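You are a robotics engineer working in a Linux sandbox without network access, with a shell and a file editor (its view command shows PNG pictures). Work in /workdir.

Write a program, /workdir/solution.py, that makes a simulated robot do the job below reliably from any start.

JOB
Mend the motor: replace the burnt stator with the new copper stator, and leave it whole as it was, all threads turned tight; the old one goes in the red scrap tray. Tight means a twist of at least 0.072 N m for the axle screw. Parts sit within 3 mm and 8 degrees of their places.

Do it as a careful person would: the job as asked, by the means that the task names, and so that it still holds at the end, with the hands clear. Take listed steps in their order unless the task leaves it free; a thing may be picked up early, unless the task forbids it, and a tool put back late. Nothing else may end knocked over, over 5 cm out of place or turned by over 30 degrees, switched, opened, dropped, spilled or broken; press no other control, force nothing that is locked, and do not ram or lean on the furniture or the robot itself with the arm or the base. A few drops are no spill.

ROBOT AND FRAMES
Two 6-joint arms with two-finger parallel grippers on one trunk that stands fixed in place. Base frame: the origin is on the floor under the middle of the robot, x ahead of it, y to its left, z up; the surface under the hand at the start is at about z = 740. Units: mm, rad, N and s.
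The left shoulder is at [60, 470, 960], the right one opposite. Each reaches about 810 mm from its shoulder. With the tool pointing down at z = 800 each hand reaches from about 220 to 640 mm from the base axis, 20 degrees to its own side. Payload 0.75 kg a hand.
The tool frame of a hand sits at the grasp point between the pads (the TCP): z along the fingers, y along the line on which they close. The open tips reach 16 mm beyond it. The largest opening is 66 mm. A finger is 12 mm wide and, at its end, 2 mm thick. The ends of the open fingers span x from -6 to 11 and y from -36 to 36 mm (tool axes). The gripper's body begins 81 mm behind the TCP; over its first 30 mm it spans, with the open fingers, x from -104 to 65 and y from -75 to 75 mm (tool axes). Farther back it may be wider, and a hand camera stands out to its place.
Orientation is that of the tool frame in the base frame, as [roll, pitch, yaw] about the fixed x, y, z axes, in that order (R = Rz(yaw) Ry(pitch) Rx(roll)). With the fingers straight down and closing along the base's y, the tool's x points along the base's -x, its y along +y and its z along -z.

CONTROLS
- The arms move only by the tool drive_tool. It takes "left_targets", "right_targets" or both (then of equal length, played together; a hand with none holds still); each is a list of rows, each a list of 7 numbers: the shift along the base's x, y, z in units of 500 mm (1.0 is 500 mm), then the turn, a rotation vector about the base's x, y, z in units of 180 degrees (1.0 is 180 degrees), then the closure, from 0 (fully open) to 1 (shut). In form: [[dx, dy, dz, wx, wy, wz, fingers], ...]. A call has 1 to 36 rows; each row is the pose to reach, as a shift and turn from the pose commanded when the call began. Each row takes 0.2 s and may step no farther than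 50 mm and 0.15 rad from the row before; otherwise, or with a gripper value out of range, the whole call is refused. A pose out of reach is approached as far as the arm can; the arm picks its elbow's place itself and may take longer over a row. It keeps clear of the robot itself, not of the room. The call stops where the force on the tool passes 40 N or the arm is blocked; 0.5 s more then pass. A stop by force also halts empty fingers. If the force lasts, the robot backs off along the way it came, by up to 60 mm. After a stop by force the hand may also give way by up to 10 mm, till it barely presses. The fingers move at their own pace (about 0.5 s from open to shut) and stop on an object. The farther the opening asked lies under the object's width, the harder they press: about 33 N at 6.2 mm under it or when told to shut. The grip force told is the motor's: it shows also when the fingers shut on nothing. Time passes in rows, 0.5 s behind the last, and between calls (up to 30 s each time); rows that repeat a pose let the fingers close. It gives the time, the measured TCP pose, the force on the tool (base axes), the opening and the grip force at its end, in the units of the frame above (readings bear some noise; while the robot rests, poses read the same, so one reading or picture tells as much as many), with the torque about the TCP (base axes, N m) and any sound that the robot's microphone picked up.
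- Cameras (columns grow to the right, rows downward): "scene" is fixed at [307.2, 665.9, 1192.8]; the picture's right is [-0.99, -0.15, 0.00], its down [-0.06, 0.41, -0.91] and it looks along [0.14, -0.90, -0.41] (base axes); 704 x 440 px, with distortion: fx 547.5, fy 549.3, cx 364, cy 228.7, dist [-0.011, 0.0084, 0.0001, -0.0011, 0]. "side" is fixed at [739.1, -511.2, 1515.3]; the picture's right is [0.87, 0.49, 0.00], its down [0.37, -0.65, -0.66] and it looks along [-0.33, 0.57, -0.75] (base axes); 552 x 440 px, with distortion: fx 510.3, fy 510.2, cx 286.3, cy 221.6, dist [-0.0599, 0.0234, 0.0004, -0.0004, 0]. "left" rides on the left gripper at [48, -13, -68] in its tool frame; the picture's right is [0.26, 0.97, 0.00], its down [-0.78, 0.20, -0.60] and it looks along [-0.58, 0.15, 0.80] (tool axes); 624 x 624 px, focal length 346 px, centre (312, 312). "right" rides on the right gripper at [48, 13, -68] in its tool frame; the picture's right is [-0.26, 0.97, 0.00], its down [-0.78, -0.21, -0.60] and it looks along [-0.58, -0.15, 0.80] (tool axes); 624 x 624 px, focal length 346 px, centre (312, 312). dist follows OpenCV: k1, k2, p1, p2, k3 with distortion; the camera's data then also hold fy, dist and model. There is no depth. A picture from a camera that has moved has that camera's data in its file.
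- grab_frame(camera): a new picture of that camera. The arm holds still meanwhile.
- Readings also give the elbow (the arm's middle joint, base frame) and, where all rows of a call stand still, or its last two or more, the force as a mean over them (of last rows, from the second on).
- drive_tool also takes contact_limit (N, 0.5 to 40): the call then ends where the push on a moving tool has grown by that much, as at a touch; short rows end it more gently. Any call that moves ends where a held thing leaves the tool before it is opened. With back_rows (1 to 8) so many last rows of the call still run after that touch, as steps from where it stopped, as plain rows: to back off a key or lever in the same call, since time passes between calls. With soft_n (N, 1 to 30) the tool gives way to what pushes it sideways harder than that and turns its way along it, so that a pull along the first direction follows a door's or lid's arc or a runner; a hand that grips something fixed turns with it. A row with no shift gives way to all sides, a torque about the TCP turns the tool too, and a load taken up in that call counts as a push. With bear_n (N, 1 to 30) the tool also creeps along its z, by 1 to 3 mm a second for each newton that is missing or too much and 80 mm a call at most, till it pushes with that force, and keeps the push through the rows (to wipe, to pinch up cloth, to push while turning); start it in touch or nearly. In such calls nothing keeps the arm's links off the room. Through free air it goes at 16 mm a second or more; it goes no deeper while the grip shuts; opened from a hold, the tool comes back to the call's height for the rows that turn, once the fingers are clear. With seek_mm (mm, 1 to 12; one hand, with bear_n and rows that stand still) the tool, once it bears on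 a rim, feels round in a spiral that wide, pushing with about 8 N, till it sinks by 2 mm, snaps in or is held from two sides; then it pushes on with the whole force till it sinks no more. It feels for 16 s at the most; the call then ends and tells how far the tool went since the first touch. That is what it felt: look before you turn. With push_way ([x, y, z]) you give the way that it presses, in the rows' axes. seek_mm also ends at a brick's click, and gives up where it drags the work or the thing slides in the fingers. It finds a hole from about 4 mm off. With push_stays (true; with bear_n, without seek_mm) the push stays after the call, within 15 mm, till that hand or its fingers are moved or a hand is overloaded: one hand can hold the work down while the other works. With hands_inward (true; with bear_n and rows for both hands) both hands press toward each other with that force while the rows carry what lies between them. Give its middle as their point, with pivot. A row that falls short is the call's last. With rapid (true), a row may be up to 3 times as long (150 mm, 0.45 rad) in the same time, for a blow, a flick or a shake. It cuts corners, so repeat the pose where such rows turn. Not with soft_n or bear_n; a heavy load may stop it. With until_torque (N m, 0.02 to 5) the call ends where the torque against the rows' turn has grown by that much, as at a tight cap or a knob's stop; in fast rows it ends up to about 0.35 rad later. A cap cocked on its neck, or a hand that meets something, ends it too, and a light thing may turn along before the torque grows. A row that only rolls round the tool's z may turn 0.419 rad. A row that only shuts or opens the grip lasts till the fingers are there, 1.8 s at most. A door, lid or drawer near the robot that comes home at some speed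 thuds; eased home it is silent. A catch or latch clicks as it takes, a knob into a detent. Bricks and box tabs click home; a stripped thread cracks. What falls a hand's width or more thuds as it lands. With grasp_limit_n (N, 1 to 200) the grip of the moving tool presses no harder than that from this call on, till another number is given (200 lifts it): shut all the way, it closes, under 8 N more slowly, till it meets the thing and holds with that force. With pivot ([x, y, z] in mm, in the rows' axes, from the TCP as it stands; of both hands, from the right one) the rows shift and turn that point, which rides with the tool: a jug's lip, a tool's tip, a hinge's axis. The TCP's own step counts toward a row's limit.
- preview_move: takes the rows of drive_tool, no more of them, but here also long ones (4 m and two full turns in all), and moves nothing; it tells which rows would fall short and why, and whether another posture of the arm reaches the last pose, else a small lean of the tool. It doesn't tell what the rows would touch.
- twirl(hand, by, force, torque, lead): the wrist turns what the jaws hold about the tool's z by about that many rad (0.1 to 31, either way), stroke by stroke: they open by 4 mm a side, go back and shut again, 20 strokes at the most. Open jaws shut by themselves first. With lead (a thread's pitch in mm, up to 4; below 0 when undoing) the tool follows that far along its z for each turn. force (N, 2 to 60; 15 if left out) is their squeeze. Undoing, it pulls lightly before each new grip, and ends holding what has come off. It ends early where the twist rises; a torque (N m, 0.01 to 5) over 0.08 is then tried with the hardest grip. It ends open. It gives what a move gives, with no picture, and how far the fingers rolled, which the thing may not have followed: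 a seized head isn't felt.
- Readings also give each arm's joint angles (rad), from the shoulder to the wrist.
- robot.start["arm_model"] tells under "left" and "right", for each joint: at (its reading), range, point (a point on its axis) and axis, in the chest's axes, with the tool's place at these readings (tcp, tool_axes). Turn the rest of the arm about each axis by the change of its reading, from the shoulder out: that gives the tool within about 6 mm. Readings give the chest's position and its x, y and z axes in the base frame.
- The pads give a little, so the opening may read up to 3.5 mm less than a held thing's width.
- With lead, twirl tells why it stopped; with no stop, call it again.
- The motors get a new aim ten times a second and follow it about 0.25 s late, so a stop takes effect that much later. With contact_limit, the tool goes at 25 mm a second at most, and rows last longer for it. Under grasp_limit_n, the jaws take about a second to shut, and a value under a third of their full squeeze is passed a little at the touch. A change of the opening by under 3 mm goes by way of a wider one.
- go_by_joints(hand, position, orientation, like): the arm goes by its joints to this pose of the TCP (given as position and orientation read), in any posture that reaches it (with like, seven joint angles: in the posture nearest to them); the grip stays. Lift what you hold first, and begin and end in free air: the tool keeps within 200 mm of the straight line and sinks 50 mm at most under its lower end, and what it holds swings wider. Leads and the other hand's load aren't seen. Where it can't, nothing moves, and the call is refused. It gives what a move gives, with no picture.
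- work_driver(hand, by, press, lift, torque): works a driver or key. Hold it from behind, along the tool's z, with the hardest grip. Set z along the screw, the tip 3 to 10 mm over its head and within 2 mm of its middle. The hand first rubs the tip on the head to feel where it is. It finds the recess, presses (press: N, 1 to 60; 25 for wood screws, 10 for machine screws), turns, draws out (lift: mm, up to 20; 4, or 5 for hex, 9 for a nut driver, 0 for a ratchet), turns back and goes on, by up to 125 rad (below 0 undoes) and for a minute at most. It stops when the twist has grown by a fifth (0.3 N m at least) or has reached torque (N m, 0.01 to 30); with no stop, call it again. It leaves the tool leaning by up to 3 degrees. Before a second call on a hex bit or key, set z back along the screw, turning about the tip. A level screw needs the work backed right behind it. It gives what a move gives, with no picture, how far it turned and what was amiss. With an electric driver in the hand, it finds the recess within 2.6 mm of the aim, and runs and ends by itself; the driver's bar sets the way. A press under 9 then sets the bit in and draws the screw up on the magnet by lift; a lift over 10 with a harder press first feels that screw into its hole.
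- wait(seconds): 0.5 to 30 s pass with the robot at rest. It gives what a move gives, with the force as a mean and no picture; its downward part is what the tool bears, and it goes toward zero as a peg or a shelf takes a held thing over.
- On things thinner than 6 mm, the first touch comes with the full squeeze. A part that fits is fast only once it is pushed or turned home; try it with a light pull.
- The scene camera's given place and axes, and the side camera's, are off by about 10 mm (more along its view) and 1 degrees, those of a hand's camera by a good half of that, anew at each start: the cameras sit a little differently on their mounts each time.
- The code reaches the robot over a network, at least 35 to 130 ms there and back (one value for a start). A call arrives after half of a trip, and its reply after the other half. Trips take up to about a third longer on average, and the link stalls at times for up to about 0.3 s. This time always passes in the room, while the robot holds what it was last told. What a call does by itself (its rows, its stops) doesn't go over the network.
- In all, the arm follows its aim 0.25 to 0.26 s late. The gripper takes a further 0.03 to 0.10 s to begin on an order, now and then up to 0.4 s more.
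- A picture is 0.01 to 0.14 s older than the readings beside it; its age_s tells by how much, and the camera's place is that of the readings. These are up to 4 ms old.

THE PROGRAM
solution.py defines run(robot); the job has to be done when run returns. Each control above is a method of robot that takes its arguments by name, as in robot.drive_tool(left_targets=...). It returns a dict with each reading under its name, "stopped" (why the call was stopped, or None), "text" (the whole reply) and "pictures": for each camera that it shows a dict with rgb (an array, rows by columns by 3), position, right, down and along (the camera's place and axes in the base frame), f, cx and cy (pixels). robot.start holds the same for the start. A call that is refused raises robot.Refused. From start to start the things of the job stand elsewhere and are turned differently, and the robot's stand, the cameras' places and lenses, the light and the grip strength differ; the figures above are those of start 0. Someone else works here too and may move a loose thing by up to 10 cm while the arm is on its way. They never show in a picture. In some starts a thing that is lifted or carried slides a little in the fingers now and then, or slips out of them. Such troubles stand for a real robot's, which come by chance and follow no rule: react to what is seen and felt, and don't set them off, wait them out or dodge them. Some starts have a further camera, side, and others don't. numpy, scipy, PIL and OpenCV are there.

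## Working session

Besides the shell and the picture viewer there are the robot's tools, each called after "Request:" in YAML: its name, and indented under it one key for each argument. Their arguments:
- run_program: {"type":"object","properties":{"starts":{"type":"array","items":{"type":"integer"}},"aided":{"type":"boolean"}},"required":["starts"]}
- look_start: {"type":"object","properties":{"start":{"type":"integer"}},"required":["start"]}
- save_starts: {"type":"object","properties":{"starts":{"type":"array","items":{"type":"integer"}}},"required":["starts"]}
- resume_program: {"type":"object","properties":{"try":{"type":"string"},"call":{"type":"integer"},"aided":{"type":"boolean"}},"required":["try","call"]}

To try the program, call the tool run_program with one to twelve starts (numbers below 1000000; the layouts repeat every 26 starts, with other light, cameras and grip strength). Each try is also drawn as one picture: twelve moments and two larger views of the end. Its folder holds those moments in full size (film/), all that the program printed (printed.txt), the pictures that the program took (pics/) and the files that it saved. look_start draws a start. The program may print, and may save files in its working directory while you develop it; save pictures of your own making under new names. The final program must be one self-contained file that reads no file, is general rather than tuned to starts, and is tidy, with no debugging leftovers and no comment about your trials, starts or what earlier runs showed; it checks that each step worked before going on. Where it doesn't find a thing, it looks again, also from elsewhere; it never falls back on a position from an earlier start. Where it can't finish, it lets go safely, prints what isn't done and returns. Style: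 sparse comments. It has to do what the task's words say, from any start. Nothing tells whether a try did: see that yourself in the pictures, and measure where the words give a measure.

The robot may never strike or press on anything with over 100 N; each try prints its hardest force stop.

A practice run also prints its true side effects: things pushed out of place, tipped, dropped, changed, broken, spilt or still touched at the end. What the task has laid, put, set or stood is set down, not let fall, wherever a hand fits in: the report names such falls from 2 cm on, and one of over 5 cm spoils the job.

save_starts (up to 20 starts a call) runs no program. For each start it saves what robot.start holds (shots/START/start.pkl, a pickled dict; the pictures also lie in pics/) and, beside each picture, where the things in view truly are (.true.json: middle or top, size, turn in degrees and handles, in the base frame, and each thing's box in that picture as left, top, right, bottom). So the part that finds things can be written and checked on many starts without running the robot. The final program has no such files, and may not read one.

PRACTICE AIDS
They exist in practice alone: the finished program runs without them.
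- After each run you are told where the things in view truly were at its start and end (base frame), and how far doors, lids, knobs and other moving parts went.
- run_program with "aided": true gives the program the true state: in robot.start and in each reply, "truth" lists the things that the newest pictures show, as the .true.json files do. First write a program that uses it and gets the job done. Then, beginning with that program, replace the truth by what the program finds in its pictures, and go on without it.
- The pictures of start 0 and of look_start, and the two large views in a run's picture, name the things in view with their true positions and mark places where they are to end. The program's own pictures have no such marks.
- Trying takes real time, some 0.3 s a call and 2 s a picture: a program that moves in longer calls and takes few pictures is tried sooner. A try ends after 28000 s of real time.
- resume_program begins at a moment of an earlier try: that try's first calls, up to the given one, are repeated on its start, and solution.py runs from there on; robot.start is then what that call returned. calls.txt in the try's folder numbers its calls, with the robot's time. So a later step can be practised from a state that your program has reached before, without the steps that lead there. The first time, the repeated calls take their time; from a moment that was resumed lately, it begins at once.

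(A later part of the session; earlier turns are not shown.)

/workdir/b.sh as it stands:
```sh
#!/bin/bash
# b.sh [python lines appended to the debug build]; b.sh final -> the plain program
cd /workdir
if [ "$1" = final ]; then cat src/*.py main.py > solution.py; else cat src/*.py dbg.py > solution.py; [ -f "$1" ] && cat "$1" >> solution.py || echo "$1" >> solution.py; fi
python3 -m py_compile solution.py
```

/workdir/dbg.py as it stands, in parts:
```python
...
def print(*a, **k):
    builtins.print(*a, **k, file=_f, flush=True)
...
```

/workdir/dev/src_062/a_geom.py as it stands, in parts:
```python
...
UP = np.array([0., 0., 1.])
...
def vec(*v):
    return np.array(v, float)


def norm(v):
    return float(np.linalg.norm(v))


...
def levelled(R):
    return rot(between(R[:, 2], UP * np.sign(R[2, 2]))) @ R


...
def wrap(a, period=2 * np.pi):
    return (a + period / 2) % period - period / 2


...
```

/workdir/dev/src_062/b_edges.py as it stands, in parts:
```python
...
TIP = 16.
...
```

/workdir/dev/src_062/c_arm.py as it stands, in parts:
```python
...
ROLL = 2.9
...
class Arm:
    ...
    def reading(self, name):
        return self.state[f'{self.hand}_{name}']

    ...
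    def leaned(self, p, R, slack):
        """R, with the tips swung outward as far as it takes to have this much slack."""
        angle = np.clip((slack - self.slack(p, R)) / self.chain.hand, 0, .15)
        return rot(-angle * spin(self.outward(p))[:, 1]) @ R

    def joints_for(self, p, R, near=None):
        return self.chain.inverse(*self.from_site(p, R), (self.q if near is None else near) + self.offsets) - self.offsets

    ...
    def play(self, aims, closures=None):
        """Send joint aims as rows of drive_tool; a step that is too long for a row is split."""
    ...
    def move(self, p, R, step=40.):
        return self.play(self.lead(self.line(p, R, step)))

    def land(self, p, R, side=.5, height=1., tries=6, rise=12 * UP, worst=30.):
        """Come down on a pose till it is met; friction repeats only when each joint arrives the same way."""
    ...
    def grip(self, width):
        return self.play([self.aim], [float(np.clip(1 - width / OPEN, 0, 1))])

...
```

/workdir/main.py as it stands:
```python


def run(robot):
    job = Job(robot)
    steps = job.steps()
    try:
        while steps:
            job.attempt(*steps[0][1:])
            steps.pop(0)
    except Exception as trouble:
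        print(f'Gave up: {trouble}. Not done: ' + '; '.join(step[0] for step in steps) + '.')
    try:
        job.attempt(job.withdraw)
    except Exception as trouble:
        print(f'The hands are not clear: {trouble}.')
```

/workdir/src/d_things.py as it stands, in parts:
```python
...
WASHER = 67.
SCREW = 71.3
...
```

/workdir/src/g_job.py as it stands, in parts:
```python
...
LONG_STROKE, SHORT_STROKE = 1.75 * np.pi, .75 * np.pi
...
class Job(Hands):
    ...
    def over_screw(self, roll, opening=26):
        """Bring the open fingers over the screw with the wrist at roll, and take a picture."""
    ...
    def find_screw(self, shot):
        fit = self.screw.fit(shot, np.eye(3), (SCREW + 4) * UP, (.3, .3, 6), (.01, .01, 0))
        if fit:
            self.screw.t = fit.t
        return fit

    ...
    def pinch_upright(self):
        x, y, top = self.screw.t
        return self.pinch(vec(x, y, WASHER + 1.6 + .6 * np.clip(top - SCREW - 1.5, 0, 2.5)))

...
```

```bash
cd /workdir && cat > dev/x_grip.py <<'E'
MAX_CALLS = 1500
def _exp(self):
    global PINCH
    arm = self.right
    S = dict(y=-90., a=0.)
    def past(expect):
        y = SPY.known['axle screw']['yaw']
        d = wrap(S['y'] - y - expect / 2, 360) + expect / 2
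        S['y'], S['a'] = y, S['a'] + d
        return S['a']
    def stroke(angle, deep, push, x=1.5, start=None, row=None):
        global PINCH
        PINCH = x
        j0 = (-ROLL if angle > 0 else -ROLL + 2.4) if start is None else start
        for _ in range(3):
            self.find_screw(self.over_screw(j0))
            sx, sy, _ = self.screw.t
            if not deep:
                if self.pinch_upright(): break
                continue
            R = arm.leaned((SCREW + 21) * UP, levelled(arm.R), 8)
            p = vec(sx, sy, WASHER + 1.6) - R @ [PINCH, 0, TIP]
            if norm((arm.p - p)[:2]) > 1.2 or abs(arm.p[2] - p[2]) > .9:
                arm.land(p + .5 * UP, R, 1.2, .9, 6, 8 * UP)
            arm.grip(13.5)
            arm.move(p - 4.5 * UP, R, step=2)
            z = arm.p[2]
            arm.grip(0)
            if 6.5 < arm.width < 10: break
        z, w = arm.p[2], arm.width
        if push:
            arm.heading = np.zeros(6)
            easy = (arm.joints_for(arm.p - push * UP, arm.R) + arm.sag)[:5]
        else:
            arm.heading, easy = np.zeros(6), (arm.q + arm.sag)[:5]
        n = 1 if row is None else int(abs(angle) / row) + 1
        ok = arm.play([np.r_[easy, arm.aim[5]]] + [np.r_[easy, j0 + angle * i / n] for i in range(1, n + 1)])
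        return '%+.0f(z%.1f w%.1f>%.1f T%.2f%s)' % (past(np.degrees(angle)), z, w, arm.width, arm.reading('torque')[2], '' if ok else ' OFF')
    for name, angle, kw in (('shallow135', SHORT_STROKE, dict(deep=False, push=0)), ('deep135', SHORT_STROKE, dict(deep=True, push=0)),
                            ('deep135push', SHORT_STROKE, dict(deep=True, push=4)), ('deep60push', 1.05, dict(deep=True, push=4)),
                            ('deep135push_x3', SHORT_STROKE, dict(deep=True, push=4, x=3))):
        back = []
        for _ in range(3):
            if S['a'] < -20: break
            back.append(stroke(-min(np.radians(S['a'] + 60), 2.3), True, 4, start=-ROLL + 2.4))
        print('EXP', name, 'grip %.0f' % arm.reading('finger_force'), 'back', *back, '| fwd', *[stroke(angle, **kw) for _ in range(4 if angle < 2 else 3)])
Job.steps = lambda self: [('survey', self.survey), ('level', self.level), ('exp', types.MethodType(_exp, self))]
E
./b.sh dev/x_grip.py
```

```text
(no output)
```

Request:
run_program:
  starts: [262,263,264,265,266,267,268,269]
  aided: true

```text
start 262: the program ran to its end; ended at 393 s after 301 calls; force stops 0; side effects: none; picture: runs/072_start262/film.png
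truly, at the start (base frame, mm): copper stator middle [527.0, -3.0, 754.0], turned 79.0 degrees; ball bearing middle [465.0, -50.0, 798.0], turned -90.0 degrees; rotor bell middle [465.0, -50.0, 792.0], turned -90.0 degrees; brass cup washer middle [465.0, -50.0, 812.0], turned -90.0 degrees; axle screw middle [465.0, -50.0, 811.0], turned -90.0 degrees; burnt stator middle [465.0, -50.0, 784.0], turned -90.0 degrees; scrap top [350.0, 138.0, 744.0], turned -114.0 degrees; red scrap tray middle [350.0, 138.0, 756.0], turned -114.0 degrees; yellow screwdriver middle [415.0, -273.0, 824.0], turned -61.0 degrees; stator holder middle [480.0, 165.0, 749.0], turned -90.0 degrees; screwdriver holder middle [405.0, -256.0, 768.0], turned -61.0 degrees
truly, at the end (base frame, mm): copper stator middle [527.0, -3.0, 754.0], turned 79.0 degrees; ball bearing middle [465.0, -50.0, 798.0], turned -91.0 degrees; rotor bell middle [465.0, -50.0, 792.0], turned -93.0 degrees; brass cup washer middle [465.0, -50.0, 812.0], turned -131.0 degrees; axle screw middle [465.0, -50.0, 811.0], turned -126.0 degrees; scrap top [350.0, 138.0, 744.0], turned -114.0 degrees; yellow screwdriver middle [415.0, -273.0, 824.0], turned -61.0 degrees; screwdriver holder middle [405.0, -256.0, 768.0], turned -61.0 degrees; red scrap tray middle [350.0, 138.0, 756.0], turned -114.0 degrees; stator holder middle [480.0, 165.0, 749.0], turned -90.0 degrees

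start 263: the program ran to its end; ended at 306 s after 233 calls; force stops 0; side effects: none; picture: runs/072_start263/film.png
truly, at the start (base frame, mm): copper stator middle [378.0, -125.0, 759.0], turned 11.0 degrees; ball bearing middle [415.0, -150.0, 798.0], turned -90.0 degrees; rotor bell middle [415.0, -150.0, 792.0], turned -90.0 degrees; brass cup washer middle [415.0, -150.0, 812.0], turned -90.0 degrees; axle screw middle [415.0, -150.0, 811.0], turned -90.0 degrees; burnt stator middle [415.0, -150.0, 784.0], turned -90.0 degrees; scrap top [321.0, -13.0, 744.0], turned -86.0 degrees; yellow screwdriver middle [366.0, -374.0, 824.0], turned -128.0 degrees; screwdriver holder middle [379.0, -358.0, 768.0], turned -128.0 degrees; red scrap tray middle [321.0, -13.0, 756.0], turned -86.0 degrees; stator holder middle [430.0, 65.0, 749.0], turned -90.0 degrees; motor leaflet middle [674.0, -211.0, 873.0], turned -97.0 degrees
truly, at the end (base frame, mm): copper stator middle [378.0, -125.0, 759.0], turned 11.0 degrees; ball bearing middle [415.0, -150.0, 798.0], turned -90.0 degrees; rotor bell middle [415.0, -149.0, 792.0], turned -86.0 degrees; brass cup washer middle [415.0, -150.0, 812.0], turned -86.0 degrees; axle screw middle [415.0, -150.0, 811.0], turned -123.0 degrees; burnt stator middle [415.0, -150.0, 784.0], turned -90.0 degrees; scrap top [321.0, -13.0, 744.0], turned -86.0 degrees; yellow screwdriver middle [366.0, -374.0, 824.0], turned -128.0 degrees; screwdriver holder middle [379.0, -358.0, 768.0], turned -128.0 degrees

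start 264: the program ran to its end; ended at 319 s after 249 calls; force stops 0; side effects: none; picture: runs/072_start264/film.png
truly, at the start (base frame, mm): copper stator middle [389.0, -235.0, 749.0], turned -105.0 degrees; ball bearing middle [515.0, -200.0, 798.0], turned -90.0 degrees; rotor bell middle [515.0, -200.0, 792.0], turned -90.0 degrees; brass cup washer middle [515.0, -200.0, 812.0], turned -90.0 degrees; burnt stator middle [515.0, -200.0, 784.0], turned -90.0 degrees; scrap top [396.0, 90.0, 744.0], turned -111.0 degrees; red scrap tray middle [396.0, 90.0, 756.0], turned -111.0 degrees; yellow screwdriver middle [495.0, -416.0, 824.0], turned -123.0 degrees; stator holder middle [530.0, 15.0, 749.0], turned -90.0 degrees; screwdriver holder middle [506.0, -399.0, 768.0], turned -123.0 degrees; motor leaflet middle [760.0, -281.0, 873.0], turned -74.0 degrees
truly, at the end (base frame, mm): copper stator middle [389.0, -235.0, 749.0], turned -105.0 degrees; ball bearing middle [515.0, -200.0, 798.0], turned -90.0 degrees; rotor bell middle [515.0, -201.0, 792.0], turned -90.0 degrees; brass cup washer middle [515.0, -199.0, 812.0], turned -92.0 degrees; axle screw middle [515.0, -200.0, 811.0], turned -124.0 degrees; burnt stator middle [515.0, -200.0, 784.0], turned -90.0 degrees; yellow screwdriver middle [495.0, -416.0, 824.0], turned -123.0 degrees; screwdriver holder middle [506.0, -399.0, 768.0], turned -123.0 degrees; red scrap tray middle [396.0, 90.0, 756.0], turned -111.0 degrees

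start 265: the program ran to its end; ended at 378 s after 279 calls; force stops 0; side effects: none; picture: runs/072_start265/film.png
truly, at the start (base frame, mm): copper stator middle [475.0, -102.0, 759.0], turned -109.0 degrees; ball bearing middle [515.0, -100.0, 798.0], turned -90.0 degrees; rotor bell middle [515.0, -100.0, 792.0], turned -90.0 degrees; brass cup washer middle [515.0, -100.0, 812.0], turned -90.0 degrees; axle screw middle [515.0, -100.0, 811.0], turned -90.0 degrees; burnt stator middle [515.0, -100.0, 784.0], turned -90.0 degrees; scrap top [381.0, 55.0, 744.0], turned -81.0 degrees; red scrap tray middle [381.0, 55.0, 756.0], turned -81.0 degrees; yellow screwdriver middle [440.0, -221.0, 824.0], turned -54.0 degrees; stator holder middle [530.0, 115.0, 749.0], turned -90.0 degrees; screwdriver holder middle [428.0, -205.0, 768.0], turned -54.0 degrees
truly, at the end (base frame, mm): copper stator middle [475.0, -102.0, 759.0], turned -109.0 degrees; ball bearing middle [515.0, -100.0, 798.0], turned -90.0 degrees; rotor bell middle [515.0, -101.0, 792.0], turned -89.0 degrees; brass cup washer middle [515.0, -99.0, 812.0], turned -89.0 degrees; axle screw middle [515.0, -100.0, 811.0], turned -104.0 degrees; scrap top [381.0, 55.0, 744.0], turned -81.0 degrees; yellow screwdriver middle [440.0, -221.0, 824.0], turned -54.0 degrees; screwdriver holder middle [428.0, -205.0, 768.0], turned -54.0 degrees; red scrap tray middle [381.0, 55.0, 756.0], turned -81.0 degrees

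start 266: the program ran to its end; ended at 350 s after 265 calls; force stops 0; side effects: none; picture: runs/072_start266/film.png
truly, at the start (base frame, mm): copper stator middle [540.0, -235.0, 749.0], turned 57.0 degrees; ball bearing middle [515.0, -100.0, 798.0], turned -90.0 degrees; rotor bell middle [515.0, -100.0, 792.0], turned -90.0 degrees; brass cup washer middle [515.0, -100.0, 812.0], turned -90.0 degrees; axle screw middle [515.0, -100.0, 811.0], turned -90.0 degrees; burnt stator middle [515.0, -100.0, 784.0], turned -90.0 degrees; scrap top [412.0, 165.0, 744.0], turned -80.0 degrees; red scrap tray middle [412.0, 165.0, 756.0], turned -80.0 degrees; stator holder middle [530.0, 115.0, 749.0], turned -90.0 degrees; yellow screwdriver middle [605.0, -389.0, 824.0], turned -66.0 degrees
truly, at the end (base frame, mm): copper stator middle [540.0, -235.0, 749.0], turned 57.0 degrees; ball bearing middle [515.0, -100.0, 798.0], turned -90.0 degrees; rotor bell middle [515.0, -100.0, 792.0], turned -90.0 degrees; brass cup washer middle [515.0, -100.0, 812.0], turned -99.0 degrees; axle screw middle [515.0, -100.0, 811.0], turned -128.0 degrees; scrap top [412.0, 165.0, 744.0], turned -80.0 degrees; yellow screwdriver middle [605.0, -389.0, 824.0], turned -66.0 degrees; red scrap tray middle [412.0, 165.0, 756.0], turned -80.0 degrees; screwdriver holder middle [597.0, -371.0, 768.0], turned -66.0 degrees

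start 267: the program ran to its end; ended at 292 s after 218 calls; force stops 0; side effects: none; picture: runs/072_start267/film.png
truly, at the start (base frame, mm): copper stator middle [399.0, -210.0, 749.0], turned 122.0 degrees; ball bearing middle [465.0, -150.0, 798.0], turned -90.0 degrees; rotor bell middle [465.0, -150.0, 792.0], turned -90.0 degrees; brass cup washer middle [465.0, -150.0, 812.0], turned -90.0 degrees; axle screw middle [465.0, -150.0, 811.0], turned -90.0 degrees; burnt stator middle [465.0, -150.0, 784.0], turned -90.0 degrees; scrap top [364.0, 79.0, 744.0], turned -71.0 degrees; red scrap tray middle [364.0, 79.0, 756.0], turned -71.0 degrees; stator holder middle [480.0, 65.0, 749.0], turned -90.0 degrees; yellow screwdriver middle [532.0, -371.0, 824.0], turned -72.0 degrees; screwdriver holder middle [526.0, -352.0, 768.0], turned -72.0 degrees
truly, at the end (base frame, mm): copper stator middle [399.0, -210.0, 749.0], turned 122.0 degrees; ball bearing middle [465.0, -150.0, 798.0], turned -89.0 degrees; rotor bell middle [465.0, -150.0, 792.0], turned -89.0 degrees; brass cup washer middle [465.0, -150.0, 812.0], turned -91.0 degrees; axle screw middle [465.0, -150.0, 811.0], turned -134.0 degrees; scrap top [364.0, 79.0, 744.0], turned -71.0 degrees; yellow screwdriver middle [532.0, -371.0, 824.0], turned -72.0 degrees; screwdriver holder middle [526.0, -352.0, 768.0], turned -72.0 degrees; red scrap tray middle [364.0, 79.0, 756.0], turned -71.0 degrees

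start 268: the program ran to its end; ended at 368 s after 274 calls; force stops 0; side effects: none; picture: runs/072_start268/film.png
truly, at the start (base frame, mm): copper stator middle [567.0, -31.0, 755.0], turned 7.0 degrees; ball bearing middle [565.0, -200.0, 798.0], turned -90.0 degrees; rotor bell middle [565.0, -200.0, 792.0], turned -90.0 degrees; brass cup washer middle [565.0, -200.0, 812.0], turned -90.0 degrees; axle screw middle [565.0, -200.0, 811.0], turned -90.0 degrees; burnt stator middle [565.0, -200.0, 784.0], turned -90.0 degrees; scrap top [450.0, -39.0, 744.0], turned -104.0 degrees; yellow screwdriver middle [576.0, -375.0, 824.0], turned -91.0 degrees; red scrap tray middle [450.0, -39.0, 756.0], turned -104.0 degrees; screwdriver holder middle [576.0, -355.0, 768.0], turned -91.0 degrees; stator holder middle [587.0, 19.0, 749.0], turned -79.0 degrees
truly, at the end (base frame, mm): copper stator middle [567.0, -31.0, 755.0], turned 7.0 degrees; rotor bell middle [565.0, -201.0, 792.0], turned -90.0 degrees; brass cup washer middle [565.0, -199.0, 812.0], turned -93.0 degrees; axle screw middle [565.0, -200.0, 811.0], turned -123.0 degrees; scrap top [450.0, -39.0, 744.0], turned -104.0 degrees; yellow screwdriver middle [576.0, -375.0, 824.0], turned -91.0 degrees; screwdriver holder middle [576.0, -355.0, 768.0], turned -91.0 degrees

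start 269: the program ran to its end; ended at 307 s after 246 calls; force stops 0; side effects: none; picture: runs/072_start269/film.png
truly, at the start (base frame, mm): copper stator middle [328.0, -88.0, 749.0], turned -114.0 degrees; ball bearing middle [465.0, -100.0, 798.0], turned -90.0 degrees; rotor bell middle [465.0, -100.0, 792.0], turned -90.0 degrees; brass cup washer middle [465.0, -100.0, 812.0], turned -90.0 degrees; axle screw middle [465.0, -100.0, 811.0], turned -90.0 degrees; burnt stator middle [465.0, -100.0, 784.0], turned -90.0 degrees; scrap top [318.0, 120.0, 744.0], turned -87.0 degrees; yellow screwdriver middle [461.0, -319.0, 824.0], turned -90.0 degrees; red scrap tray middle [318.0, 120.0, 756.0], turned -87.0 degrees; screwdriver holder middle [461.0, -299.0, 768.0], turned -90.0 degrees; stator holder middle [480.0, 115.0, 749.0], turned -90.0 degrees; motor leaflet middle [759.0, -191.0, 873.0], turned -98.0 degrees
truly, at the end (base frame, mm): copper stator middle [328.0, -88.0, 749.0], turned -114.0 degrees; ball bearing middle [465.0, -100.0, 798.0], turned -91.0 degrees; rotor bell middle [465.0, -100.0, 792.0], turned -91.0 degrees; brass cup washer middle [465.0, -100.0, 812.0], turned -107.0 degrees; axle screw middle [465.0, -100.0, 811.0], turned -112.0 degrees; scrap top [318.0, 120.0, 744.0], turned -87.0 degrees; yellow screwdriver middle [461.0, -319.0, 824.0], turned -90.0 degrees; screwdriver holder middle [461.0, -299.0, 768.0], turned -90.0 degrees; red scrap tray middle [318.0, 120.0, 756.0], turned -87.0 degrees; stator holder middle [480.0, 115.0, 749.0], turned -90.0 degrees
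```

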